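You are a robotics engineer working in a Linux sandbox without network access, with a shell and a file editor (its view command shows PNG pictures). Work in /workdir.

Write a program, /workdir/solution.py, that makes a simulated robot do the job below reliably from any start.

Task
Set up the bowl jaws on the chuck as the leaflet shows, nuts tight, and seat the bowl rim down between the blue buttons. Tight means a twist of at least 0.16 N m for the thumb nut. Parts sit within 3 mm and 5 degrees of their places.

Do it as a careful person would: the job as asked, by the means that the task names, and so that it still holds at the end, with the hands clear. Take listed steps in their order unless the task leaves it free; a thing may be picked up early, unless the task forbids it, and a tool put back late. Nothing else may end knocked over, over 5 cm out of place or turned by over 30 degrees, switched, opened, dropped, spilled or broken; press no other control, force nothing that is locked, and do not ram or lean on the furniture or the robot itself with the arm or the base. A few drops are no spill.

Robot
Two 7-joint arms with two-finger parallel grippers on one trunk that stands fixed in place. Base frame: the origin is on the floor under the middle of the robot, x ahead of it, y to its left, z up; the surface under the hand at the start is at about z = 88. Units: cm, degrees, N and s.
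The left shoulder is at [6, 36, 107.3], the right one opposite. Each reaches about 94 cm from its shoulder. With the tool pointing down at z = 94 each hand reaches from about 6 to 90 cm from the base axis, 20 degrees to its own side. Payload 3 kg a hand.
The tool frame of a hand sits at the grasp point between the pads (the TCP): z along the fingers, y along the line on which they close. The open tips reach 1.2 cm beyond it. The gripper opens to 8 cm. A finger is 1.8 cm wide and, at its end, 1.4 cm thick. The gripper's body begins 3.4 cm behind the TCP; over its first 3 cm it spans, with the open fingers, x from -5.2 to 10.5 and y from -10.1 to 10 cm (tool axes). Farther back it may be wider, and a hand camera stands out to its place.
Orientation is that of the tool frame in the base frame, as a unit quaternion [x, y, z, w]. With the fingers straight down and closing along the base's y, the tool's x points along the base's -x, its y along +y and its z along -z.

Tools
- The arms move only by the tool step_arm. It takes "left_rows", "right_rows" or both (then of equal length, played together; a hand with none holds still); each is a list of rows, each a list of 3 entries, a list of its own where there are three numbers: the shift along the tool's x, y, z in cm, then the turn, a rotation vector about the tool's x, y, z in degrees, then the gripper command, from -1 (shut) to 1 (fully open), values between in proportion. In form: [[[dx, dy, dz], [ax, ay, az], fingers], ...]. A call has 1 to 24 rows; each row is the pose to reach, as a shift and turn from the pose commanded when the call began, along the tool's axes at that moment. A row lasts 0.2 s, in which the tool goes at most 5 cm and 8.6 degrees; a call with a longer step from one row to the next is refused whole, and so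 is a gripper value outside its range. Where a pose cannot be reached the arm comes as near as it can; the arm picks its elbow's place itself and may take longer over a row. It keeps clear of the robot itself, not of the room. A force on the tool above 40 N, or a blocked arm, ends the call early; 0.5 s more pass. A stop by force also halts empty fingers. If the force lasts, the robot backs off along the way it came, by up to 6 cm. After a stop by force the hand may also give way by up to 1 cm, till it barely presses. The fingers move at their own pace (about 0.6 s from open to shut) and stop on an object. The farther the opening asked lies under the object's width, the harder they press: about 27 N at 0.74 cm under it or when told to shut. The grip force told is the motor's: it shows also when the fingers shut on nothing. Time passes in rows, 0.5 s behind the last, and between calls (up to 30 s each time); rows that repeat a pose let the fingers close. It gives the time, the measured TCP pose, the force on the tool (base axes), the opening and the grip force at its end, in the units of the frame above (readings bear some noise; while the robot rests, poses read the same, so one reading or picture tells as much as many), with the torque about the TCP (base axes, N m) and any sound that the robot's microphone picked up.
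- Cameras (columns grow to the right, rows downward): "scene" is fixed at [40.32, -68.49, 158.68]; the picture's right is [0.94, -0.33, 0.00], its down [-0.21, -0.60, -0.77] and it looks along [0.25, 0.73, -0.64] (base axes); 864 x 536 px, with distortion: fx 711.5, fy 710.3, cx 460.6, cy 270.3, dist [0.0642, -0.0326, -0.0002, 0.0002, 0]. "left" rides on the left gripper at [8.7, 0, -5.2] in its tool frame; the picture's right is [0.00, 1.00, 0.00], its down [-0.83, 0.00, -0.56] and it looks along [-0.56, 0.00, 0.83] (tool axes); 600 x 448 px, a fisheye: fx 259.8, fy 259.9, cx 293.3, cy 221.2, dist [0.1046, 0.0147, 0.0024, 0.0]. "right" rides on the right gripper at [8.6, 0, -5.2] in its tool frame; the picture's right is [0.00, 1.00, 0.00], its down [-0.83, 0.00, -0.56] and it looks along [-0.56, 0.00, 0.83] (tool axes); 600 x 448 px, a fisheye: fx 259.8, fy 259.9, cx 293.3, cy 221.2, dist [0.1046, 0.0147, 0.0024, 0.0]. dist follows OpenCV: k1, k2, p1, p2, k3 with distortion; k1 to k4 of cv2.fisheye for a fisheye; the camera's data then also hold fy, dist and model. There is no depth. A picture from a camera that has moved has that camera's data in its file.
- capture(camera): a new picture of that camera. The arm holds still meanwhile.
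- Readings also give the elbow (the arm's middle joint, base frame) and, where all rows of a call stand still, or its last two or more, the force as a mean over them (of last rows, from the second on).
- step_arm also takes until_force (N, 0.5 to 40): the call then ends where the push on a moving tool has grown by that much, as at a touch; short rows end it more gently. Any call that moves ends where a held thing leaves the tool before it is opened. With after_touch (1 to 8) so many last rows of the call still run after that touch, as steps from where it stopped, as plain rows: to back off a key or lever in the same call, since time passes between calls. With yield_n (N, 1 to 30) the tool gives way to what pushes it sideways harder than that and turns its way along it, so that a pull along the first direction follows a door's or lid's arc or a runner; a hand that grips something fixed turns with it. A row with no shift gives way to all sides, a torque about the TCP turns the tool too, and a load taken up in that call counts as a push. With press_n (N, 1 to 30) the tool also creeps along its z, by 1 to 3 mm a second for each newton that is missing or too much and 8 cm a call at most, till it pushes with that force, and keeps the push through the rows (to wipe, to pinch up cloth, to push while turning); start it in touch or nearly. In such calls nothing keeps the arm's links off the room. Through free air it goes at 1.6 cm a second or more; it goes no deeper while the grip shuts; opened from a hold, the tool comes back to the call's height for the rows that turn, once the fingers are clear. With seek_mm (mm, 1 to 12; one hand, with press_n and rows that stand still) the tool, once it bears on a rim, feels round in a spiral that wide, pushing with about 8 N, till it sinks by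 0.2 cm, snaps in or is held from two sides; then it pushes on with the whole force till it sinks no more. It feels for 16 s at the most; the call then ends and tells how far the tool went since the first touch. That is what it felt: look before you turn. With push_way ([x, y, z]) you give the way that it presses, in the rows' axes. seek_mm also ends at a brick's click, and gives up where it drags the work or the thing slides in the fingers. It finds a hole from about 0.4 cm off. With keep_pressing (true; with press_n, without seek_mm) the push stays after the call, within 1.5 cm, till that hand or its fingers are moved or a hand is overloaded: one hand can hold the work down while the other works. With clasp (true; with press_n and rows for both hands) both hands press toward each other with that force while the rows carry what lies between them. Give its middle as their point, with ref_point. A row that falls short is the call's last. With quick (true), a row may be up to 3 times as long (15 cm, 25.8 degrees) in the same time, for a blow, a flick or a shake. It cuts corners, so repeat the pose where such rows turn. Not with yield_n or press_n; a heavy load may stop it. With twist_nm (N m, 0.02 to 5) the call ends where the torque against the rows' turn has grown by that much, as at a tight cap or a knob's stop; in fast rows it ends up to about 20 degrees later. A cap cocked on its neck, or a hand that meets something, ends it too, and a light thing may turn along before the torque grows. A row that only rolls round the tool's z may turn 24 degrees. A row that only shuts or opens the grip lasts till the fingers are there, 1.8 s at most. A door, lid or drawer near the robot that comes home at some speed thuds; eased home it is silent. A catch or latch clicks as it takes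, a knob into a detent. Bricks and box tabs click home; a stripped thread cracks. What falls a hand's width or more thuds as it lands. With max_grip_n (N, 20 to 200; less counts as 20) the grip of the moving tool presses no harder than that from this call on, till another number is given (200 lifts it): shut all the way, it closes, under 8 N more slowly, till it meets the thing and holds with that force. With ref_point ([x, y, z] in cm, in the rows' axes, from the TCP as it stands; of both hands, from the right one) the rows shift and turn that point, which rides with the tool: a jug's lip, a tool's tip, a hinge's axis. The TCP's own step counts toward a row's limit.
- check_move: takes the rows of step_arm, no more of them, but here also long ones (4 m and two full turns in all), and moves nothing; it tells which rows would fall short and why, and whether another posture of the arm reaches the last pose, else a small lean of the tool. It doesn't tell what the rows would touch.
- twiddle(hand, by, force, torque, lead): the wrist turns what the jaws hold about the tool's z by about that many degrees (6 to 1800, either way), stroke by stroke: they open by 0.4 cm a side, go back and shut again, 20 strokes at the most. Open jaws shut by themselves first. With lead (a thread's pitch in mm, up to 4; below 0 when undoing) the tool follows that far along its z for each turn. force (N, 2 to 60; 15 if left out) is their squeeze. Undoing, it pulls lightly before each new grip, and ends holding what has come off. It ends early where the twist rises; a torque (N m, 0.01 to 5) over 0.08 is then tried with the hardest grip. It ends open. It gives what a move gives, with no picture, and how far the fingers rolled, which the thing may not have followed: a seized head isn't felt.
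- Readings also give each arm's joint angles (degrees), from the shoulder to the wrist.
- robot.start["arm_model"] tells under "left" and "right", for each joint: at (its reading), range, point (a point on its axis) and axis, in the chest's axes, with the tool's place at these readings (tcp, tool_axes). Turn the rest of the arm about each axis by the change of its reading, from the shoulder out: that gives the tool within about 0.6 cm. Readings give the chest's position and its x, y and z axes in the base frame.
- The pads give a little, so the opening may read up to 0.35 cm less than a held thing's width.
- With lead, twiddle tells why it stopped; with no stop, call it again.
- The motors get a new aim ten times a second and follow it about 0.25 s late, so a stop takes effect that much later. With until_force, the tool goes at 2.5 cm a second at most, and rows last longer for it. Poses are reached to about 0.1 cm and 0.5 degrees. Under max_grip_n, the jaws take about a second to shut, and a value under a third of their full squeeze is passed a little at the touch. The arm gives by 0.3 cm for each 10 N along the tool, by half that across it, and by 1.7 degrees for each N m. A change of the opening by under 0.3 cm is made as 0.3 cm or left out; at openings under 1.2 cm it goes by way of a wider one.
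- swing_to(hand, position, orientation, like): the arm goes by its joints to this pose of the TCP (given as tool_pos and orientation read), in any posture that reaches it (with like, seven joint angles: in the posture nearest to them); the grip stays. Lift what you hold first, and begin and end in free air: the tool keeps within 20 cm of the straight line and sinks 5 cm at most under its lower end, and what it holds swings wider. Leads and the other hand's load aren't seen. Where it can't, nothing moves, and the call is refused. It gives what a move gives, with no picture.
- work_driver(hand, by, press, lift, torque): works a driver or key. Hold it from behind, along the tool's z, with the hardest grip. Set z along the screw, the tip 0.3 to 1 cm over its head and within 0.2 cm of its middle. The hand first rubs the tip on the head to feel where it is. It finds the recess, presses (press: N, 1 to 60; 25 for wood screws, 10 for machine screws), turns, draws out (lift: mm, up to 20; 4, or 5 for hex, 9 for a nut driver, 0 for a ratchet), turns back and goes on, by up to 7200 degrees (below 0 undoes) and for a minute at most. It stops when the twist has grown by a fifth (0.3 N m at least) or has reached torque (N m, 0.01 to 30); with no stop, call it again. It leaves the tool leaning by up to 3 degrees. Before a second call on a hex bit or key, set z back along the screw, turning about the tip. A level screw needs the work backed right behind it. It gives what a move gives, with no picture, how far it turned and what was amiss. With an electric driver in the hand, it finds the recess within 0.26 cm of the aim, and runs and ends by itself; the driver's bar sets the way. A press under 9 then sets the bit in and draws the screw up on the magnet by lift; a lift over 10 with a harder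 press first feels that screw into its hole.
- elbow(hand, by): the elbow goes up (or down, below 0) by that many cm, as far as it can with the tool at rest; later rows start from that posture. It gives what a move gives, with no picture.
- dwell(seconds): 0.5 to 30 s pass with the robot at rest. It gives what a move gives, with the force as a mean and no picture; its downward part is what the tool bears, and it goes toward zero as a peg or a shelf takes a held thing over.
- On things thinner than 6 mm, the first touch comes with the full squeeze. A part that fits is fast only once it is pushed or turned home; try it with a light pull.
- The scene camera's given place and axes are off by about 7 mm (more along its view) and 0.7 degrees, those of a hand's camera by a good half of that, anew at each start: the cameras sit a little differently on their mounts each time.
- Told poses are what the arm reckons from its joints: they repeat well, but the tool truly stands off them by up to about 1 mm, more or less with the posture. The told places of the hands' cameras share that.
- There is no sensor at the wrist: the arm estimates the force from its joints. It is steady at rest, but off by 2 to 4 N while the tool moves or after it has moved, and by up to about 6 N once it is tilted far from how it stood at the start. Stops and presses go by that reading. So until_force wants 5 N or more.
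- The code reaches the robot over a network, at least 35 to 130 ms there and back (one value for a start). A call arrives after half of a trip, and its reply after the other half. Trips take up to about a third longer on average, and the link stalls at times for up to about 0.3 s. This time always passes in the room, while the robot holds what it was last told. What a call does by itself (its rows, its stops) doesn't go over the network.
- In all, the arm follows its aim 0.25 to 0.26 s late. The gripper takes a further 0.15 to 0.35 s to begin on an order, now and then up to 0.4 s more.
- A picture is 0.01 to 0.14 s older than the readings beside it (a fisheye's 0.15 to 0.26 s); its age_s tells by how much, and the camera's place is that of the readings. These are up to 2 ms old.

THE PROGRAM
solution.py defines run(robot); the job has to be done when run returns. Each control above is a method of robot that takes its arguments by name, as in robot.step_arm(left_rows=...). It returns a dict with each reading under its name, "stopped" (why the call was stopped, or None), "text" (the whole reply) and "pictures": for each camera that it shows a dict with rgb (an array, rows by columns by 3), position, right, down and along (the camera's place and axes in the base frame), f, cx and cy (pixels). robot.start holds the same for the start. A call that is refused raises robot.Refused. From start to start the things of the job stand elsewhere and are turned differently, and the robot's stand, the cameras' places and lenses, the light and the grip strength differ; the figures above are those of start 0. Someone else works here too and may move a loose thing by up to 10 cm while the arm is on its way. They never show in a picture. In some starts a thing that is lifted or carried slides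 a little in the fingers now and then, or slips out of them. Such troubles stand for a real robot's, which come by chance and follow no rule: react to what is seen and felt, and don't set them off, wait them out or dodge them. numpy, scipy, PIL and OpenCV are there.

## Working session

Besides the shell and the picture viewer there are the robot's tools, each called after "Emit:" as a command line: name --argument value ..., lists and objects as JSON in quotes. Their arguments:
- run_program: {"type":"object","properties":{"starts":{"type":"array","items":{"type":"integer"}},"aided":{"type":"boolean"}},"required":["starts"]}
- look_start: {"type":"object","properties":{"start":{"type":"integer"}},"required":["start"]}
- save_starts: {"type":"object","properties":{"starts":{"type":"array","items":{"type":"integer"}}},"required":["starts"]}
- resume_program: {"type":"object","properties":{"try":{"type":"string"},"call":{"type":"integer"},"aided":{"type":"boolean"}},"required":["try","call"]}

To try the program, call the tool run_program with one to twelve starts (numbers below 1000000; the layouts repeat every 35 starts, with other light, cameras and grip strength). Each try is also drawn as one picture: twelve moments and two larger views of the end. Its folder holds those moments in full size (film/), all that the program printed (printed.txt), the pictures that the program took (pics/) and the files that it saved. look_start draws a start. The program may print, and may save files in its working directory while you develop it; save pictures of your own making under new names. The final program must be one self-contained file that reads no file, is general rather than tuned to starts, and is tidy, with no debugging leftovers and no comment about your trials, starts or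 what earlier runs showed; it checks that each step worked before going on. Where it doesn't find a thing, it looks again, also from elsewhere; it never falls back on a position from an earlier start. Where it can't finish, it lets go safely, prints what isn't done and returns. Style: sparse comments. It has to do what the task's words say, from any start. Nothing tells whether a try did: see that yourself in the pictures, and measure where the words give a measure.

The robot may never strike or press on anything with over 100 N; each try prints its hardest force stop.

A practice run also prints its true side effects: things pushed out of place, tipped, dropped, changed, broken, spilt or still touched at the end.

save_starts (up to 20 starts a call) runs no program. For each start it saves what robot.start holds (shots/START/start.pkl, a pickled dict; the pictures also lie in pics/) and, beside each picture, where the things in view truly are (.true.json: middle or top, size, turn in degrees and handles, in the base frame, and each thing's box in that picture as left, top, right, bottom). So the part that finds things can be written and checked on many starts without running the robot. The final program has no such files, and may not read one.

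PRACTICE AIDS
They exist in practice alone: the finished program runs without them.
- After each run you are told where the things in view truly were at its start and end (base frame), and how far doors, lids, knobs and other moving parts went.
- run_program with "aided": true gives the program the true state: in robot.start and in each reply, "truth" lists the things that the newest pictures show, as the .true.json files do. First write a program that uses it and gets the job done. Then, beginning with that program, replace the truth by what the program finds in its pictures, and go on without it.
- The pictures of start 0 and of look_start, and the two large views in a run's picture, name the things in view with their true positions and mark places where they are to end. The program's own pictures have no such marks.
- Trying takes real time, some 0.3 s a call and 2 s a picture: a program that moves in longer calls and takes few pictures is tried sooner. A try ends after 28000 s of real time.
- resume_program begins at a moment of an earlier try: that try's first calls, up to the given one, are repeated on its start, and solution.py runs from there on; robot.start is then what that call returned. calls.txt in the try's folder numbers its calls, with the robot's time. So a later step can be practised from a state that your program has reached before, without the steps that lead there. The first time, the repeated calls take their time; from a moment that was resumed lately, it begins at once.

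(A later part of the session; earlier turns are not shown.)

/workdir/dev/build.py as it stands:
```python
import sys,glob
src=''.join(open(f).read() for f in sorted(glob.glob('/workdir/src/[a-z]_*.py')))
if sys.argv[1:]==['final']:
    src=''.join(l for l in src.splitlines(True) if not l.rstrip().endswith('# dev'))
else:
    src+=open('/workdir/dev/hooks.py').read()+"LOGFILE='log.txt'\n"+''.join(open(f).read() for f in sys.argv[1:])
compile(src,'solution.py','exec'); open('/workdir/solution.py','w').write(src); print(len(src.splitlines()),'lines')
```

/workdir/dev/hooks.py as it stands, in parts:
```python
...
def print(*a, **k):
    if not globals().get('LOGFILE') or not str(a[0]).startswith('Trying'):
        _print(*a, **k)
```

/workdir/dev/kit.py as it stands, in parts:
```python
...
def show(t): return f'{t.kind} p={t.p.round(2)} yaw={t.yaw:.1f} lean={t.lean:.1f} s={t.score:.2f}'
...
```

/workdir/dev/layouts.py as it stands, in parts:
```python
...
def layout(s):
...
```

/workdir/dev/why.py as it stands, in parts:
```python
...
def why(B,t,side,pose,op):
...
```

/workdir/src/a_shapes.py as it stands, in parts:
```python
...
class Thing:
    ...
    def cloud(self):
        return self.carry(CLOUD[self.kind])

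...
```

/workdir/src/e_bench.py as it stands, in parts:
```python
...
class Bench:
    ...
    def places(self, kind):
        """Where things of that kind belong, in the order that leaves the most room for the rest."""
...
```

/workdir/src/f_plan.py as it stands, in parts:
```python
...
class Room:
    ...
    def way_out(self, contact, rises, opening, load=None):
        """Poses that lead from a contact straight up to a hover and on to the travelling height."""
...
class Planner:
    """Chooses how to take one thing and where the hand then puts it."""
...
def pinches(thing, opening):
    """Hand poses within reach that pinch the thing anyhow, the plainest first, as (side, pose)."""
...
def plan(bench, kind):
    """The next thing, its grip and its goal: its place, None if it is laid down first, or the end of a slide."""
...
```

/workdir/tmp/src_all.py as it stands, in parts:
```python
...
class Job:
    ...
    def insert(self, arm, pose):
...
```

Emit:
run_program --starts '[105,106,107,114,115,116,118,120,123,126,128,132]'

```text
start 105: the program ran to its end; ended at 1398 s after 664 calls; force stops 0; side effects: none; picture: runs/029_start105/film.png
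truly, at the start (base frame, cm): flat jaw middle [63.1, 45.2, 89.0], turned -90.0 degrees; flat jaw middle [63.0, 29.8, 89.0], turned -79.0 degrees; flat jaw middle [81.3, 43.7, 89.0], turned 93.0 degrees; flat jaw middle [82.1, 31.4, 89.0], turned -90.0 degrees; jaw button middle [56.0, -3.9, 90.0], turned 178.0 degrees; jaw button middle [55.9, -8.7, 90.0], turned 178.0 degrees; jaw button middle [55.8, -13.5, 90.0], turned 178.0 degrees; jaw button middle [55.6, -18.3, 90.0], turned 178.0 degrees; jaw button middle [60.8, -4.0, 90.0], turned 178.0 degrees; jaw button middle [60.7, -8.8, 90.0], turned 178.0 degrees; jaw button middle [60.5, -13.6, 90.0], turned 178.0 degrees; jaw button middle [60.4, -18.4, 90.0], turned 178.0 degrees; upturned cherry bowl middle [75.4, -10.2, 91.6], turned -176.0 degrees; thumb nut middle [62.1, -25.6, 88.6], turned -104.0 degrees; thumb nut middle [73.3, -30.3, 88.6], turned 177.0 degrees; thumb nut middle [78.6, -25.6, 88.6], turned 158.0 degrees
truly, at the end (base frame, cm): flat jaw middle [70.6, 16.3, 97.9], turned 90.0 degrees; flat jaw middle [76.9, 10.0, 97.9], turned 0.0 degrees; flat jaw middle [70.6, 3.7, 97.9], turned -90.0 degrees; flat jaw middle [64.3, 10.0, 97.9], turned 180.0 degrees; jaw button middle [62.7, 6.7, 98.2], turned 155.0 degrees; jaw button middle [62.7, 13.3, 98.2], turned -159.0 degrees; jaw button middle [67.3, 17.9, 98.2], turned -154.0 degrees; jaw button middle [67.3, 2.0, 98.2], turned 175.0 degrees; jaw button middle [73.9, 2.0, 98.2], turned -158.0 degrees; jaw button middle [78.5, 6.6, 98.2], turned -159.0 degrees; jaw button middle [78.6, 13.2, 98.2], turned -140.0 degrees; upturned cherry bowl middle [70.6, 9.9, 101.3], turned -165.0 degrees
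Jaws, nuts, buttons and bowl are in place.

start 106: the program ran to its end; ended at 1385 s after 665 calls; force stops 0; side effects: none; picture: runs/029_start106/film.png
truly, at the start (base frame, cm): flat jaw middle [64.0, 29.2, 89.0], turned -92.0 degrees; flat jaw middle [61.3, 15.4, 89.0], turned -90.0 degrees; flat jaw middle [88.2, 30.2, 89.0], turned -95.0 degrees; flat jaw middle [88.7, 13.0, 89.0], turned -81.0 degrees; jaw button middle [58.6, -22.4, 90.0], turned -179.0 degrees; jaw button middle [58.7, -27.2, 90.0], turned -179.0 degrees; jaw button middle [58.7, -32.0, 90.0], turned -179.0 degrees; jaw button middle [58.8, -36.8, 90.0], turned -179.0 degrees; jaw button middle [63.4, -22.3, 90.0], turned -179.0 degrees; jaw button middle [63.5, -27.1, 90.0], turned -179.0 degrees; jaw button middle [63.5, -31.9, 90.0], turned -179.0 degrees; jaw button middle [63.6, -36.7, 90.0], turned -179.0 degrees; upturned cherry bowl middle [76.3, -30.4, 91.6], turned 176.0 degrees; thumb nut middle [64.6, -42.9, 88.6], turned -172.0 degrees; thumb nut middle [71.8, -43.5, 88.6], turned -178.0 degrees; thumb nut middle [79.4, -43.5, 88.6], turned 175.0 degrees
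truly, at the end (base frame, cm): flat jaw middle [70.6, -11.4, 97.9], turned -90.0 degrees; flat jaw middle [76.9, -5.1, 97.9], turned 0.0 degrees; flat jaw middle [64.3, -5.0, 97.9], turned -180.0 degrees; flat jaw middle [70.6, 1.3, 97.9], turned 90.0 degrees; jaw button middle [62.7, -8.3, 98.2], turned -168.0 degrees; jaw button middle [78.5, -8.3, 98.2], turned 171.0 degrees; jaw button middle [78.5, -1.8, 98.2], turned -24.0 degrees; jaw button middle [73.9, 3.0, 98.2], turned 145.0 degrees; jaw button middle [67.4, -13.0, 98.2], turned 127.0 degrees; jaw button middle [73.9, -13.0, 98.2], turned 155.0 degrees; jaw button middle [62.7, -1.8, 98.2], turned -123.0 degrees; jaw button middle [67.3, 2.9, 98.2], turned -122.0 degrees; upturned cherry bowl middle [70.6, -5.0, 101.3], turned -163.0 degrees; thumb nut middle [74.9, -5.0, 99.5], turned 5.0 degrees; thumb nut middle [70.6, -9.3, 99.5], turned -18.0 degrees; button board middle [61.0, -29.3, 88.7], turned -89.0 degrees
Jaws, nuts, buttons and bowl are in place.

start 107: the program ran to its end; ended at 1338 s after 624 calls; force stops 0; side effects: none; picture: runs/029_start107/film.png
truly, at the start (base frame, cm): flat jaw middle [63.1, 45.2, 89.0], turned -90.0 degrees; flat jaw middle [65.0, 26.7, 89.0], turned 173.0 degrees; flat jaw middle [81.3, 46.3, 89.0], turned -91.0 degrees; flat jaw middle [84.2, 31.6, 89.0], turned -68.0 degrees; jaw button middle [58.5, 1.2, 90.0], turned 172.0 degrees; jaw button middle [57.8, -3.5, 90.0], turned 172.0 degrees; jaw button middle [57.2, -8.3, 90.0], turned 172.0 degrees; jaw button middle [56.5, -13.1, 90.0], turned 172.0 degrees; jaw button middle [63.3, 0.6, 90.0], turned 172.0 degrees; jaw button middle [62.6, -4.2, 90.0], turned 172.0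 degrees; jaw button middle [61.9, -9.0, 90.0], turned 172.0 degrees; jaw button middle [65.0, -14.3, 88.9], turned -99.0 degrees; upturned cherry bowl middle [77.1, -13.6, 91.6], turned 180.0 degrees; thumb nut middle [55.7, -21.9, 88.6], turned -161.0 degrees; thumb nut middle [74.0, -28.0, 88.6], turned 101.0 degrees; thumb nut middle [78.5, -26.5, 88.6], turned -36.0 degrees
truly, at the end (base frame, cm): flat jaw middle [76.9, 10.0, 97.9], turned 0.0 degrees; flat jaw middle [70.6, 16.3, 97.9], turned 90.0 degrees; flat jaw middle [70.6, 3.6, 97.9], turned -90.0 degrees; flat jaw middle [64.3, 10.0, 97.9], turned 180.0 degrees; jaw button middle [73.9, 2.0, 98.2], turned 175.0 degrees; jaw button middle [78.5, 6.7, 98.2], turned 126.0 degrees; jaw button middle [62.7, 6.7, 98.2], turned -155.0 degrees; jaw button middle [62.6, 13.3, 98.2], turned -135.0 degrees; jaw button middle [67.3, 17.9, 98.2], turned 110.0 degrees; jaw button middle [67.4, 2.0, 98.2], turned -41.0 degrees; upturned cherry bowl middle [70.5, 9.9, 101.3], turned -20.0 degrees
Trying again: a nut is not where it was.
Jaws, nuts, buttons and bowl are in place.

start 114: the program ran to its end; ended at 1607 s after 737 calls; force stops 0; side effects: none; picture: runs/029_start114/film.png
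truly, at the start (base frame, cm): flat jaw middle [63.9, 39.3, 89.0], turned -87.0 degrees; flat jaw middle [62.5, 19.4, 89.0], turned -96.0 degrees; flat jaw middle [86.3, 40.2, 89.0], turned -101.0 degrees; flat jaw middle [83.8, 23.1, 89.0], turned -84.0 degrees; jaw button middle [58.7, -7.6, 90.0], turned 166.0 degrees; jaw button middle [57.6, -12.2, 90.0], turned 166.0 degrees; jaw button middle [56.5, -16.9, 90.0], turned 166.0 degrees; jaw button middle [53.8, -25.0, 88.9], turned 168.0 degrees; jaw button middle [63.4, -8.7, 90.0], turned 166.0 degrees; jaw button middle [62.3, -13.4, 90.0], turned 166.0 degrees; jaw button middle [61.1, -18.1, 90.0], turned 166.0 degrees; jaw button middle [60.0, -22.7, 90.0], turned 166.0 degrees; upturned cherry bowl middle [75.6, -18.5, 91.6], turned 176.0 degrees; thumb nut middle [68.0, -31.6, 88.6], turned -46.0 degrees; thumb nut middle [70.2, -36.3, 88.6], turned 175.0 degrees; thumb nut middle [77.1, -36.5, 88.6], turned -164.0 degrees
truly, at the end (base frame, cm): flat jaw middle [70.6, 11.2, 97.9], turned 89.0 degrees; flat jaw middle [76.9, 5.0, 97.9], turned 0.0 degrees; flat jaw middle [64.3, 5.0, 97.9], turned 179.0 degrees; flat jaw middle [70.6, -1.4, 97.9], turned -90.0 degrees; jaw button middle [73.9, -3.1, 98.2], turned 160.0 degrees; jaw button middle [78.6, 1.7, 98.2], turned 59.0 degrees; jaw button middle [78.6, 8.3, 98.2], turned -151.0 degrees; jaw button middle [67.3, -3.0, 98.2], turned -23.0 degrees; jaw button middle [62.6, 1.8, 98.2], turned -114.0 degrees; jaw button middle [62.6, 8.3, 98.2], turned -143.0 degrees; jaw button middle [67.3, 12.9, 98.2], turned -171.0 degrees; jaw button middle [73.9, 12.9, 98.2], turned -131.0 degrees; upturned cherry bowl middle [70.8, 4.9, 101.3], turned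 -70.0 degrees
Trying again: a nut slipped out of the fingers.
Trying again: no free way for the arm.
Trying again: no free way for the arm.
Trying again: no free way for the arm.
Trying again: a button is not where it was.
Jaws, nuts, buttons and bowl are in place.

start 115: the program ran to its end; ended at 1425 s after 710 calls; force stops 0; side effects: none; picture: runs/029_start115/film.png
truly, at the start (base frame, cm): flat jaw middle [62.0, 45.7, 89.0], turned -90.0 degrees; flat jaw middle [62.7, 30.8, 89.0], turned -84.0 degrees; flat jaw middle [87.2, 46.2, 89.0], turned -90.0 degrees; flat jaw middle [85.3, 33.8, 89.0], turned -89.0 degrees; jaw button middle [57.1, 3.9, 90.0], turned 177.0 degrees; jaw button middle [56.8, -0.9, 90.0], turned 177.0 degrees; jaw button middle [56.5, -5.7, 90.0], turned 177.0 degrees; jaw button middle [56.3, -10.5, 90.0], turned 177.0 degrees; jaw button middle [61.9, 3.6, 90.0], turned 177.0 degrees; jaw button middle [61.6, -1.2, 90.0], turned 177.0 degrees; jaw button middle [61.3, -6.0, 90.0], turned 177.0 degrees; jaw button middle [61.0, -10.8, 90.0], turned 177.0 degrees; upturned cherry bowl middle [76.2, -5.7, 91.6], turned -179.0 degrees; thumb nut middle [60.8, -16.0, 88.6], turned 156.0 degrees; thumb nut middle [69.9, -20.3, 88.6], turned 153.0 degrees; thumb nut middle [76.9, -24.1, 88.6], turned -68.0 degrees
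truly, at the end (base frame, cm): flat jaw middle [76.9, 10.0, 97.9], turned 0.0 degrees; flat jaw middle [70.7, 3.7, 97.9], turned -90.0 degrees; flat jaw middle [64.3, 10.0, 97.9], turned 180.0 degrees; flat jaw middle [70.5, 16.3, 97.9], turned 91.0 degrees; jaw button middle [62.7, 13.2, 98.2], turned 164.0 degrees; jaw button middle [74.0, 2.0, 98.2], turned 171.0 degrees; jaw button middle [78.6, 6.7, 98.2], turned 139.0 degrees; jaw button middle [62.7, 6.7, 98.2], turned -170.0 degrees; jaw button middle [67.4, 2.1, 98.2], turned -152.0 degrees; jaw button middle [67.2, 17.9, 98.2], turned 116.0 degrees; upturned cherry bowl middle [70.7, 10.0, 101.3], turned 165.0 degrees
Trying again: a jaw slipped out of the fingers.
Trying again: a jaw slipped out of the fingers.
Trying again: a nut is not where it was.
Jaws, nuts, buttons and bowl are in place.

start 116: the program ran to its end; ended at 1380 s after 656 calls; force stops 0; side effects: none; picture: runs/029_start116/film.png
truly, at the start (base frame, cm): flat jaw middle [65.7, 30.3, 89.0], turned -88.0 degrees; flat jaw middle [68.2, 12.0, 89.0], turned -103.0 degrees; flat jaw middle [86.1, 31.0, 89.0], turned -85.0 degrees; flat jaw middle [89.2, 10.4, 89.0], turned -96.0 degrees; jaw button middle [60.8, -21.2, 90.0], turned -170.0 degrees; jaw button middle [61.7, -26.0, 90.0], turned -170.0 degrees; jaw button middle [62.5, -30.7, 90.0], turned -170.0 degrees; jaw button middle [63.3, -35.4, 90.0], turned -170.0 degrees; jaw button middle [65.6, -20.4, 90.0], turned -170.0 degrees; jaw button middle [66.4, -25.2, 90.0], turned -170.0 degrees; jaw button middle [67.2, -29.9, 90.0], turned -170.0 degrees; jaw button middle [68.0, -34.6, 90.0], turned -170.0 degrees; upturned cherry bowl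 middle [81.2, -26.1, 91.6], turned 173.0 degrees; thumb nut middle [65.7, -45.0, 88.6], turned 173.0 degrees; thumb nut middle [76.7, -42.4, 88.6], turned 58.0 degrees; thumb nut middle [81.5, -37.8, 88.6], turned 117.0 degrees
truly, at the end (base frame, cm): flat jaw middle [81.9, -5.0, 97.9], turned 0.0 degrees; flat jaw middle [75.7, -11.3, 97.9], turned -90.0 degrees; flat jaw middle [69.3, -5.0, 97.9], turned -180.0 degrees; flat jaw middle [75.6, 1.3, 97.9], turned 90.0 degrees; jaw button middle [67.7, -8.3, 98.2], turned -161.0 degrees; jaw button middle [67.6, -1.7, 98.2], turned 174.0 degrees; jaw button middle [72.2, 2.9, 98.2], turned -125.0 degrees; jaw button middle [72.4, -13.0, 98.2], turned -166.0 degrees; jaw button middle [79.0, -13.0, 98.2], turned 177.0 degrees; jaw button middle [83.5, -8.3, 98.2], turned -45.0 degrees; upturned cherry bowl middle [75.6, -5.0, 101.3], turned -179.0 degrees; button board middle [64.5, -28.0, 88.7], turned -81.0 degrees
Jaws, nuts, buttons and bowl are in place.

start 118: the program ran to its end; ended at 1327 s after 637 calls; force stops 0; side effects: none; picture: runs/029_start118/film.png
truly, at the start (base frame, cm): flat jaw middle [62.3, 42.1, 89.0], turned -86.0 degrees; flat jaw middle [62.5, 25.3, 89.0], turned 35.0 degrees; flat jaw middle [81.4, 42.5, 89.0], turned -86.0 degrees; flat jaw middle [82.5, 27.5, 89.0], turned -107.0 degrees; jaw button middle [54.5, -8.7, 90.0], turned -175.0 degrees; jaw button middle [55.0, -13.5, 90.0], turned -175.0 degrees; jaw button middle [55.4, -18.3, 90.0], turned -175.0 degrees; jaw button middle [55.8, -23.1, 90.0], turned -175.0 degrees; jaw button middle [59.3, -8.3, 90.0], turned -175.0 degrees; jaw button middle [59.7, -13.1, 90.0], turned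 -175.0 degrees; jaw button middle [60.2, -17.9, 90.0], turned -175.0 degrees; jaw button middle [60.6, -22.7, 90.0], turned -175.0 degrees; upturned cherry bowl middle [73.7, -11.6, 91.6], turned -180.0 degrees; thumb nut middle [71.4, -35.3, 88.6], turned -152.0 degrees; thumb nut middle [73.6, -24.1, 88.6], turned -19.0 degrees; thumb nut middle [68.7, -28.2, 88.6], turned -160.0 degrees
truly, at the end (base frame, cm): flat jaw middle [70.6, 11.3, 97.9], turned 90.0 degrees; flat jaw middle [76.9, 5.0, 97.9], turned 0.0 degrees; flat jaw middle [70.7, -1.3, 97.9], turned -90.0 degrees; flat jaw middle [64.3, 5.0, 97.9], turned 180.0 degrees; jaw button middle [62.7, 1.8, 98.2], turned -175.0 degrees; jaw button middle [62.7, 8.3, 98.2], turned -145.0 degrees; jaw button middle [67.3, 13.0, 98.2], turned -140.0 degrees; jaw button middle [74.0, 13.0, 98.2], turned -106.0 degrees; jaw button middle [67.4, -3.0, 98.2], turned 179.0 degrees; jaw button middle [73.9, -2.9, 98.2], turned -143.0 degrees; jaw button middle [78.5, 1.7, 98.2], turned -175.0 degrees; jaw button middle [78.6, 8.3, 98.2], turned -125.0 degrees; upturned cherry bowl middle [70.6, 5.0, 101.3], turned 168.0 degrees
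Trying again: a jaw is not where it was.
Jaws, nuts, buttons and bowl are in place.

start 120: the program ran to its end; ended at 1488 s after 717 calls; force stops 0; side effects: none; picture: runs/029_start120/film.png
truly, at the start (base frame, cm): flat jaw middle [65.5, 50.6, 89.0], turned -87.0 degrees; flat jaw middle [68.4, 30.8, 89.0], turned -75.0 degrees; flat jaw middle [92.1, 51.4, 89.0], turned -91.0 degrees; flat jaw middle [94.3, 37.1, 89.0], turned -95.0 degrees; jaw button middle [63.9, 4.9, 90.0], turned 179.0 degrees; jaw button middle [63.9, 0.1, 90.0], turned 179.0 degrees; jaw button middle [63.8, -4.7, 90.0], turned 179.0 degrees; jaw button middle [63.8, -9.5, 90.0], turned 179.0 degrees; jaw button middle [68.7, 4.9, 90.0], turned 179.0 degrees; jaw button middle [68.7, 0.1, 90.0], turned 179.0 degrees; jaw button middle [68.6, -4.7, 90.0], turned 179.0 degrees; jaw button middle [68.6, -9.5, 90.0], turned 179.0 degrees; upturned cherry bowl middle [80.6, -10.2, 91.6], turned -177.0 degrees; thumb nut middle [69.3, -17.4, 88.6], turned 81.0 degrees; thumb nut middle [66.3, -24.0, 88.6], turned 164.0 degrees; thumb nut middle [73.9, -22.3, 88.6], turned -161.0 degrees
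truly, at the end (base frame, cm): flat jaw middle [81.9, 15.0, 97.9], turned 0.0 degrees; flat jaw middle [75.6, 21.3, 97.9], turned 90.0 degrees; flat jaw middle [75.6, 8.6, 97.9], turned -90.0 degrees; flat jaw middle [69.3, 15.0, 97.9], turned -180.0 degrees; jaw button middle [67.7, 11.6, 98.2], turned -122.0 degrees; jaw button middle [67.6, 18.3, 98.2], turned 124.0 degrees; jaw button middle [72.3, 22.9, 98.2], turned -138.0 degrees; jaw button middle [78.9, 22.9, 98.2], turned -131.0 degrees; jaw button middle [72.3, 7.0, 98.2], turned -144.0 degrees; jaw button middle [78.8, 7.0, 98.2], turned 132.0 degrees; jaw button middle [83.5, 11.7, 98.2], turned 41.0 degrees; jaw button middle [83.6, 18.3, 98.2], turned -134.0 degrees; upturned cherry bowl middle [75.6, 15.1, 101.3], turned -159.0 degrees
Jaws, nuts, buttons and bowl are in place.

start 123: the program ran to its end; ended at 1330 s after 658 calls; force stops 0; side effects: none; picture: runs/029_start123/film.png
truly, at the start (base frame, cm): flat jaw middle [64.0, 52.9, 89.0], turned -92.0 degrees; flat jaw middle [62.1, 38.4, 89.0], turned -81.0 degrees; flat jaw middle [84.9, 51.3, 89.0], turned -102.0 degrees; flat jaw middle [84.8, 37.4, 89.0], turned -93.0 degrees; jaw button middle [54.6, 0.0, 90.0], turned -171.0 degrees; jaw button middle [55.3, -4.8, 90.0], turned -171.0 degrees; jaw button middle [56.1, -9.5, 90.0], turned -171.0 degrees; jaw button middle [56.9, -14.2, 90.0], turned -171.0 degrees; jaw button middle [59.3, 0.8, 90.0], turned -171.0 degrees; jaw button middle [60.1, -4.0, 90.0], turned -171.0 degrees; jaw button middle [60.9, -8.7, 90.0], turned -171.0 degrees; jaw button middle [61.6, -13.5, 90.0], turned -171.0 degrees; upturned cherry bowl middle [75.4, -9.4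, 91.6], turned 175.0 degrees; thumb nut middle [56.3, -21.4, 88.6], turned -163.0 degrees; thumb nut middle [70.5, -24.4, 88.6], turned -62.0 degrees; thumb nut middle [78.7, -25.5, 88.6], turned 151.0 degrees
truly, at the end (base frame, cm): flat jaw middle [70.6, 21.3, 97.9], turned 91.0 degrees; flat jaw middle [76.9, 15.0, 97.9], turned 0.0 degrees; flat jaw middle [64.3, 15.0, 97.9], turned -180.0 degrees; flat jaw middle [70.6, 8.7, 97.9], turned -90.0 degrees; jaw button middle [73.9, 7.0, 98.2], turned -119.0 degrees; jaw button middle [62.7, 18.3, 98.2], turned -143.0 degrees; jaw button middle [67.3, 22.9, 98.2], turned -137.0 degrees; jaw button middle [73.8, 22.9, 98.2], turned -122.0 degrees; jaw button middle [67.3, 7.1, 98.2], turned 88.0 degrees; jaw button middle [62.7, 11.7, 98.2], turned -99.0 degrees; jaw button middle [78.5, 11.7, 98.2], turned -144.0 degrees; jaw button middle [78.6, 18.3, 98.2], turned -144.0 degrees; upturned cherry bowl middle [70.6, 15.0, 101.3], turned -168.0 degrees
Jaws, nuts, buttons and bowl are in place.

start 126: the program ran to its end; ended at 1441 s after 699 calls; force stops 0; side effects: none; picture: runs/029_start126/film.png
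truly, at the start (base frame, cm): flat jaw middle [61.1, 30.6, 89.0], turned -98.0 degrees; flat jaw middle [63.2, 14.6, 89.0], turned -98.0 degrees; flat jaw middle [89.1, 30.7, 89.0], turned -104.0 degrees; flat jaw middle [91.1, 15.4, 89.0], turned -95.0 degrees; jaw button middle [56.6, -16.5, 90.0], turned -170.0 degrees; jaw button middle [57.4, -21.2, 90.0], turned -170.0 degrees; jaw button middle [58.2, -26.0, 90.0], turned -170.0 degrees; jaw button middle [59.0, -30.7, 90.0], turned -170.0 degrees; jaw button middle [61.3, -15.7, 90.0], turned -170.0 degrees; jaw button middle [62.1, -20.4, 90.0], turned -170.0 degrees; jaw button middle [62.9, -25.1, 90.0], turned -170.0 degrees; jaw button middle [63.7, -29.9, 90.0], turned -170.0 degrees; upturned cherry bowl middle [76.6, -28.8, 91.6], turned 176.0 degrees; thumb nut middle [68.2, -40.4, 88.6], turned 103.0 degrees; thumb nut middle [74.0, -46.3, 88.6], turned -156.0 degrees; thumb nut middle [72.2, -40.2, 88.6], turned -173.0 degrees
truly, at the end (base frame, cm): flat jaw middle [76.9, -5.0, 97.9], turned -1.0 degrees; flat jaw middle [70.6, -11.4, 97.9], turned -90.0 degrees; flat jaw middle [70.6, 1.3, 97.9], turned 90.0 degrees; flat jaw middle [64.3, -5.0, 97.9], turned 179.0 degrees; jaw button middle [73.9, -12.9, 98.2], turned 153.0 degrees; jaw button middle [62.6, -1.7, 98.2], turned -135.0 degrees; jaw button middle [67.3, 3.0, 98.2], turned -123.0 degrees; jaw button middle [73.8, 2.9, 98.2], turned -36.0 degrees; jaw button middle [67.3, -13.0, 98.2], turned 177.0 degrees; jaw button middle [62.6, -8.3, 98.2], turned -179.0 degrees; jaw button middle [78.5, -8.3, 98.2], turned -179.0 degrees; jaw button middle [78.6, -1.7, 98.2], turned -40.0 degrees; upturned cherry bowl middle [70.6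, -5.0, 101.3], turned -173.0 degrees; thumb nut middle [66.3, -5.0, 99.5], turned -101.0 degrees; thumb nut middle [70.6, -9.3, 99.5], turned 14.0 degrees; thumb nut middle [74.9, -5.0, 99.5], turned -11.0 degrees
Trying again: a jaw is not where it was.
Trying again: a nut slipped out of the fingers.
Jaws, nuts, buttons and bowl are in place.

start 128: the program ran to its end; ended at 1406 s after 665 calls; force stops 0; side effects: none; picture: runs/029_start128/film.png
truly, at the start (base frame, cm): flat jaw middle [63.6, 31.1, 89.0], turned -92.0 degrees; flat jaw middle [61.6, 15.9, 89.0], turned -104.0 degrees; flat jaw middle [84.4, 32.2, 89.0], turned -92.0 degrees; flat jaw middle [89.7, 12.6, 89.0], turned -92.0 degrees; jaw button middle [58.4, -13.1, 90.0], turned -176.0 degrees; jaw button middle [58.8, -17.9, 90.0], turned -176.0 degrees; jaw button middle [59.1, -22.7, 90.0], turned -176.0 degrees; jaw button middle [59.4, -27.5, 90.0], turned -176.0 degrees; jaw button middle [63.2, -12.8, 90.0], turned -176.0 degrees; jaw button middle [63.5, -17.5, 90.0], turned -176.0 degrees; jaw button middle [63.9, -22.3, 90.0], turned -176.0 degrees; jaw button middle [64.2, -27.1, 90.0], turned -176.0 degrees; upturned cherry bowl middle [76.5, -20.9, 91.6], turned -176.0 degrees; thumb nut middle [62.5, -41.6, 88.6], turned 86.0 degrees; thumb nut middle [76.4, -36.0, 88.6], turned -174.0 degrees; thumb nut middle [87.7, -42.9, 88.6], turned -45.0 degrees
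truly, at the end (base frame, cm): flat jaw middle [70.6, -11.3, 97.9], turned -89.0 degrees; flat jaw middle [76.9, -5.0, 97.9], turned -1.0 degrees; flat jaw middle [70.6, 1.3, 97.9], turned 89.0 degrees; flat jaw middle [64.3, -5.0, 97.9], turned -180.0 degrees; jaw button middle [73.9, -12.9, 98.2], turned -52.0 degrees; jaw button middle [62.6, -1.8, 98.2], turned 175.0 degrees; jaw button middle [67.3, 2.9, 98.2], turned -128.0 degrees; jaw button middle [73.9, 2.8, 98.2], turned -41.0 degrees; jaw button middle [67.3, -13.0, 98.2], turned 171.0 degrees; jaw button middle [62.6, -8.3, 98.2], turned -149.0 degrees; jaw button middle [78.5, -8.3, 98.2], turned 165.0 degrees; jaw button middle [78.6, -1.8, 98.2], turned -31.0 degrees; upturned cherry bowl middle [70.6, -5.0, 101.3], turned 155.0 degrees; thumb nut middle [74.9, -5.0, 99.5], turned -102.0 degrees; thumb nut middle [70.6, -9.3, 99.5], turned -32.0 degrees; thumb nut middle [66.3, -5.0, 99.5], turned 126.0 degrees
Jaws, nuts, buttons and bowl are in place.

start 132: the program ran to its end; ended at 1040 s after 472 calls; force stops 0; side effects: none; picture: runs/029_start132/film.png
truly, at the start (base frame, cm): flat jaw middle [61.0, 50.3, 89.0], turned -95.0 degrees; flat jaw middle [62.7, 30.8, 89.0], turned -100.0 degrees; flat jaw middle [83.0, 51.2, 89.0], turned -100.0 degrees; flat jaw middle [87.8, 35.3, 89.0], turned -95.0 degrees; jaw button middle [57.0, -2.1, 90.0], turned 176.0 degrees; jaw button middle [56.7, -6.9, 90.0], turned 176.0 degrees; jaw button middle [56.4, -11.7, 90.0], turned 176.0 degrees; jaw button middle [56.1, -16.5, 90.0], turned 176.0 degrees; jaw button middle [61.8, -2.4, 90.0], turned 176.0 degrees; jaw button middle [61.5, -7.2, 90.0], turned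 176.0 degrees; jaw button middle [61.2, -12.0, 90.0], turned 176.0 degrees; jaw button middle [60.9, -16.8, 90.0], turned 176.0 degrees; upturned cherry bowl middle [73.4, -8.9, 91.6], turned 179.0 degrees; thumb nut middle [65.1, -26.0, 88.6], turned 157.0 degrees; thumb nut middle [71.3, -24.0, 88.6], turned 158.0 degrees; thumb nut middle [79.3, -25.5, 88.6], turned -24.0 degrees
truly, at the end (base frame, cm): flat jaw middle [70.6, 8.6, 97.9], turned -90.0 degrees; flat jaw middle [76.9, 15.0, 97.9], turned 0.0 degrees; flat jaw middle [70.6, 21.3, 97.9], turned 90.0 degrees; flat jaw middle [64.3, 15.0, 97.9], turned 180.0 degrees; jaw button middle [57.0, -2.1, 90.0], turned 176.0 degrees; jaw button middle [56.7, -6.9, 90.0], turned 176.0 degrees; jaw button middle [56.4, -11.7, 90.0], turned 176.0 degrees; jaw button middle [56.1, -16.5, 90.0], turned 176.0 degrees; jaw button middle [61.8, -2.4, 90.0], turned 176.0 degrees; jaw button middle [61.5, -7.2, 90.0], turned 176.0 degrees; jaw button middle [61.2, -12.0, 90.0], turned 176.0 degrees; jaw button middle [60.9, -16.8, 90.0], turned 176.0 degrees; upturned cherry bowl middle [73.4, -8.9, 91.6], turned 179.0 degrees; thumb nut middle [70.6, 10.7, 99.5], turned -40.0 degrees; thumb nut middle [66.3, 15.0, 99.5], turned -37.0 degrees; thumb nut middle [74.9, 15.0, 99.5], turned -93.0 degrees
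truly, parts that move: top far drawer unit drawer slides from 0 (shut) to 445 (open) mm: 0 at the start, 0 to 0 on the way, 0 at the end
Trying again: a jaw slipped out of the fingers.
Stopped: no further nut is in sight and within reach. Not fitted: 1 x nut, 8 x button, 1 x bowl
```

```bash
cd /workdir && cp solution.py tmp/final_029.py && python dev/build.py
```

```text
1507 lines
```

Emit:
run_program --starts '[132,114]'

```text
start 132: the program ran to its end; ended at 1593 s after 747 calls; force stops 0; side effects: none; picture: runs/030_start132/film.png
truly, at the start (base frame, cm): flat jaw middle [61.0, 50.3, 89.0], turned -95.0 degrees; flat jaw middle [62.7, 30.8, 89.0], turned -100.0 degrees; flat jaw middle [83.0, 51.2, 89.0], turned -100.0 degrees; flat jaw middle [87.8, 35.3, 89.0], turned -95.0 degrees; jaw button middle [57.0, -2.1, 90.0], turned 176.0 degrees; jaw button middle [56.7, -6.9, 90.0], turned 176.0 degrees; jaw button middle [56.4, -11.7, 90.0], turned 176.0 degrees; jaw button middle [56.1, -16.5, 90.0], turned 176.0 degrees; jaw button middle [61.8, -2.4, 90.0], turned 176.0 degrees; jaw button middle [61.5, -7.2, 90.0], turned 176.0 degrees; jaw button middle [61.2, -12.0, 90.0], turned 176.0 degrees; jaw button middle [60.9, -16.8, 90.0], turned 176.0 degrees; upturned cherry bowl middle [73.4, -8.9, 91.6], turned 179.0 degrees; thumb nut middle [65.1, -26.0, 88.6], turned 157.0 degrees; thumb nut middle [71.3, -24.0, 88.6], turned 158.0 degrees; thumb nut middle [79.3, -25.5, 88.6], turned -24.0 degrees
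truly, at the end (base frame, cm): flat jaw middle [76.9, 15.0, 97.9], turned -1.0 degrees; flat jaw middle [70.6, 21.3, 97.9], turned 89.0 degrees; flat jaw middle [70.6, 8.6, 97.9], turned -89.0 degrees; flat jaw middle [64.3, 14.9, 97.9], turned -180.0 degrees; jaw button middle [62.6, 11.7, 98.2], turned -102.0 degrees; jaw button middle [62.6, 18.2, 98.2], turned -156.0 degrees; jaw button middle [67.3, 23.0, 98.2], turned -152.0 degrees; jaw button middle [73.9, 22.9, 98.2], turned -125.0 degrees; jaw button middle [67.3, 7.0, 98.2], turned 121.0 degrees; jaw button middle [73.9, 7.0, 98.2], turned -172.0 degrees; jaw button middle [78.5, 11.6, 98.2], turned 172.0 degrees; jaw button middle [78.6, 18.2, 98.2], turned -109.0 degrees; upturned cherry bowl middle [70.6, 14.9, 101.3], turned -164.0 degrees
truly, parts that move: top far drawer unit drawer slides from 0 (shut) to 445 (open) mm: 0 at the start, 0 to 0 on the way, 0 at the end
Jaws, nuts, buttons and bowl are in place.

start 114: the program ran to its end; ended at 1486 s after 701 calls; force stops 0; side effects: none; picture: runs/030_start114/film.png
truly, at the start (base frame, cm): flat jaw middle [63.9, 39.3, 89.0], turned -87.0 degrees; flat jaw middle [62.5, 19.4, 89.0], turned -96.0 degrees; flat jaw middle [86.3, 40.2, 89.0], turned -101.0 degrees; flat jaw middle [83.8, 23.1, 89.0], turned -84.0 degrees; jaw button middle [58.7, -7.6, 90.0], turned 166.0 degrees; jaw button middle [57.6, -12.2, 90.0], turned 166.0 degrees; jaw button middle [56.5, -16.9, 90.0], turned 166.0 degrees; jaw button middle [53.8, -25.0, 88.9], turned 168.0 degrees; jaw button middle [63.4, -8.7, 90.0], turned 166.0 degrees; jaw button middle [62.3, -13.4, 90.0], turned 166.0 degrees; jaw button middle [61.1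, -18.1, 90.0], turned 166.0 degrees; jaw button middle [60.0, -22.7, 90.0], turned 166.0 degrees; upturned cherry bowl middle [75.6, -18.5, 91.6], turned 176.0 degrees; thumb nut middle [68.0, -31.6, 88.6], turned -46.0 degrees; thumb nut middle [70.2, -36.3, 88.6], turned 175.0 degrees; thumb nut middle [77.1, -36.5, 88.6], turned -164.0 degrees
truly, at the end (base frame, cm): flat jaw middle [70.6, 11.3, 97.9], turned 90.0 degrees; flat jaw middle [76.9, 5.0, 97.9], turned 0.0 degrees; flat jaw middle [64.3, 5.0, 97.9], turned 180.0 degrees; flat jaw middle [70.7, -1.3, 97.9], turned -90.0 degrees; jaw button middle [62.6, 1.7, 98.2], turned 164.0 degrees; jaw button middle [62.6, 8.2, 98.2], turned -145.0 degrees; jaw button middle [78.5, 8.3, 98.2], turned -144.0 degrees; jaw button middle [67.3, 12.9, 98.2], turned -116.0 degrees; jaw button middle [67.3, -3.0, 98.2], turned -146.0 degrees; jaw button middle [73.9, -3.0, 98.2], turned -153.0 degrees; jaw button middle [78.6, 1.8, 98.2], turned -166.0 degrees; jaw button middle [73.9, 12.9, 98.2], turned -127.0 degrees; upturned cherry bowl middle [70.6, 5.0, 101.3], turned -76.0 degrees
Jaws, nuts, buttons and bowl are in place.
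```

```bash
cd /workdir && python dev/sum.py 030 | cut -c1-500; grep -E "^FETCH nut|MISHAP|found nut" runs/030_start132/log.txt | sed -E "s/  +/ /g; s/p=//" | cut -c1-130 | tail -12
```

```text
030_start114 [a jaw moved] nu:hand(-0.01,0.25,-1.7;0.82,0.83) n11 n10 [a nut slipped] n10 nu> [no free way for the arm] nu> [no free way for the arm] nu> nu> n10 buL90
030_start132 ja> n11 [a nut slipped] n10 nu> nuL90 n11 nuDRAG nu> nu:hand(0.03,0.1,-6.6;0.73,0.9) n10
 found nut [ 94.29 -18.51 88. ] yaw=0.0 lean=0.0 s=0.84
FETCH nut [ 71.18 -26.75 89.08] yaw=79.6 lean=90.0 s=0.78 -1 [ 71.3 -26.2 89.4 79.6 0. 0. ] to None
 found nut [55.49 5.69 88. ] yaw=0.0 lean=0.0 s=0.87
 found nut [ 94.29 -18.51 88. ] yaw=0.0 lean=0.0 s=0.84
 found nut [55.54 5.69 88. ] yaw=0.0 lean=0.0 s=0.86
FETCH nut [55.54 5.69 88. ] yaw=0.0 lean=0.0 s=0.86 1 [55.5 5.7 89.4 10. 0. 0. ] to [74.76 15.03 99.5 ]
 found nut [ 94.29 -18.51 88. ] yaw=0.0 lean=0.0 s=0.84
FETCH nut [ 94.29 -18.51 88. ] yaw=0.0 lean=0.0 s=0.84 -1 [ 93.9 -18.7 90.1 30. -35. -16. ] to [ 89.04 -19.68 90.21 30. -35. -16. 
 found nut [ 89.49 -19.45 88. ] yaw=0.0 lean=0.0 s=0.88
 found nut [ 89.51 -19.46 88. ] yaw=0.0 lean=0.0 s=0.88
FETCH nut [ 89.51 -19.46 88. ] yaw=0.0 lean=0.0 s=0.88 -1 [ 89.5 -19.5 89.7 40. -28. 0. ] to None
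FETCH nut [56.47 4.92 88. ] yaw=-45.6 lean=0.0 s=0.00 1 [56.5 4.9 89.4 40. 0. 0. ] to [70.45 19.31 99.5 ]
```

```bash
cd /workdir && tail -2 runs/029_start132/calls.txt; ls runs/029_start132/pics | grep png | tail -32 | tr '\n' ' ' | sed 's/.png//g'; cat > tmp/far.py <<'EOF'
import sys,time; sys.path.insert(0,'dev')
from why import *
B=layout(27); B.fitted=B.places('jaw'); B.fitted+=B.places('nut')[:3]
B.loose=[t for t in B.loose if t.kind not in('jaw','nut')]; L0=B.leaflet; print(L0.p,L0.yaw)
for x in (94.0,94.2,94.4,94.6,94.8,95.2,95.6):
    t=Thing('nut',(x,-18.5,88)); B.loose.append(t); t0=time.time(); p=plan(B,'nut')
    print(x,p and (p[1].pose.round(1), p[1].width),len(pinches(t,3.36)),round(time.time()-t0,1)); B.loose.remove(t)
EOF
timeout 500 python tmp/far.py; grep -m1 leaflet runs/030_start132/log.txt
```

```text
471 1037.9 s swing_to
472 1039.7 s step_arm
112_left 117_left 122_left 136_left 144_left 153_left 156_left 158_left 164_right 168_right 177_right 262_right 266_right 270_right 278_right 361_right 366_right 369_right 373_right 387_right 392_left 397_left 410_right 416_left 423_left 504_left 511_right 512_right 516_left 518_left 522_right 524_right [87.30922756  6.73613387 88.        ] -0.5658323397111461
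94.0 (array([ 93.7, -18.7,  89.9,  30. , -35. ,  -8. ]), None) 145 2.0
94.2 (array([ 93.9, -18.7,  90.1,  30. , -35. , -16. ]), None) 139 2.0
94.4 (array([ 94.1, -18.7,  90.1,  30. , -35. , -16. ]), None) 128 1.8
94.6 None 100 1.6
94.8 None 92 1.5
95.2 None 58 1.2
95.6 None 40 1.1
leaflet p=[87.2   6.27 88.  ] yaw=-0.3 lean=0.0 s=0.47
```

```bash
cd /workdir && cat > tmp/far.py <<'EOF'
import sys,time; sys.path.insert(0,'dev')
from why import *
B=layout(27); B.fitted=B.places('jaw'); B.fitted+=B.places('nut')[:3]
B.loose=[t for t in B.loose if t.kind not in('jaw','nut')]
t=Thing('nut',(94.8,-18.5,88)); B.loose.append(t); L=[]
for side,pose in pinches(t,3.36):
    r=why(B,t,side,pose,3.36) or ('OK' if Planner(B,.25,t).rooms[side].way_out(pose,(3.2,2.2),3.36) else 'noway')
    L.append((r.count(','),f"{pose[3]:.0f}/{pose[4]:.0f}/{pose[5]:.0f}={r.replace('leaflet','L').replace('table','T').replace('bowl','B')}"))
print(' '.join(x for _,x in sorted(L,key=lambda x:x[0])[:34]))
print([show(x) for x in B.loose if x.kind=='bowl'], B.leaflet.cloud.min(0).round(1), B.leaflet.cloud.max(0).round(1))
EOF
timeout 500 python tmp/far.py
```

```text
180/34/0=reach 200/34/0=reach 180/45/0=3:L 180/34/8=reach 180/34/-8=reach 180/34/16=reach 180/34/-16=reach 170/40/0=3:L,4:L 180/40/0=3:L,4:L 190/40/0=2:L,3:L 200/40/0=2:L,3:L 170/45/0=3:L,4:L 200/34/8=2:L,3:L 190/34/-8=2:L,3:L 170/50/0=3:L,4:L 20/-35/-8=2:L,3:L 0/-35/8=3:L,4:L 10/-35/-8=2:L,3:L 20/-35/8=2:L,3:L 170/40/8=3:L,4:L 190/40/-8=2:L,3:L 200/40/8=2:L,3:L 170/40/-8=3:L,4:L 180/40/8=3:L,4:L 180/40/-8=2:L,3:L 190/40/8=2:L,3:L 160/45/-8=3:L,4:L 170/45/8=3:L,4:L 180/45/8=2:L,3:L 180/45/-8=2:L,3:L 170/45/-8=3:L,4:L 190/34/-16=2:L,3:L 0/-35/16=3:L,4:L 10/-35/-16=2:L,3:L
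['bowl p=[73.4 -8.9 88. ] yaw=0.0 lean=0.0 s=0.00'] [ 87.1 -14.5  88. ] [101.9  27.8 116.8]
```

```bash
cd /workdir && ls src dev tmp | head -100 && wc -l src/*.py && cat tmp/far.py
```

```text
dev:
__pycache__
all.sh
ba.py
build.py
ed.py
edge.py
ev.sh
geo.py
hooks.py
inhand.py
jj.sh
kit.py
layouts.py
lg.sh
mot.py
nutlog.py
pairs.py
sheet.py
sum.py
tot.py
truth.py
why.py

src:
a_shapes.py
b_vision.py
c_find.py
d_arm.py
e_bench.py
f_plan.py
g_job.py

tmp:
a.py
chucks.pkl
collect.py
e1.py
f0.txt
f13.txt
f15.txt
f23.txt
f28.txt
f3.txt
far.py
final_029.py
flip.py
hand.py
l.png
l.txt
l0.txt
l1.txt
lay0.pkl
lay1.pkl
lay10.pkl
lay11.pkl
lay12.pkl
lay13.pkl
lay14.pkl
lay15.pkl
lay16.pkl
lay17.pkl
lay18.pkl
lay19.pkl
lay2.pkl
lay20.pkl
lay21.pkl
lay22.pkl
lay23.pkl
lay24.pkl
lay25.pkl
lay26.pkl
lay27.pkl
lay28.pkl
lay29.pkl
lay3.pkl
lay30.pkl
lay31.pkl
lay32.pkl
lay33.pkl
lay34.pkl
lay4.pkl
lay5.pkl
lay6.pkl
lay7.pkl
lay8.pkl
lay9.pkl
m.png
mont.py
mont2.py
s.png
src_all.py
t.py
tab.py
xl0.npy
y.py
z.png
  193 src/a_shapes.py
  145 src/b_vision.py
   89 src/c_find.py
  136 src/d_arm.py
  152 src/e_bench.py
  314 src/f_plan.py
  447 src/g_job.py
 1476 total
import sys,time; sys.path.insert(0,'dev')
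from why import *
B=layout(27); B.fitted=B.places('jaw'); B.fitted+=B.places('nut')[:3]
B.loose=[t for t in B.loose if t.kind not in('jaw','nut')]
t=Thing('nut',(94.8,-18.5,88)); B.loose.append(t); L=[]
for side,pose in pinches(t,3.36):
    r=why(B,t,side,pose,3.36) or ('OK' if Planner(B,.25,t).rooms[side].way_out(pose,(3.2,2.2),3.36) else 'noway')
    L.append((r.count(','),f"{pose[3]:.0f}/{pose[4]:.0f}/{pose[5]:.0f}={r.replace('leaflet','L').replace('table','T').replace('bowl','B')}"))
print(' '.join(x for _,x in sorted(L,key=lambda x:x[0])[:34]))
print([show(x) for x in B.loose if x.kind=='bowl'], B.leaflet.cloud.min(0).round(1), B.leaflet.cloud.max(0).round(1))
```

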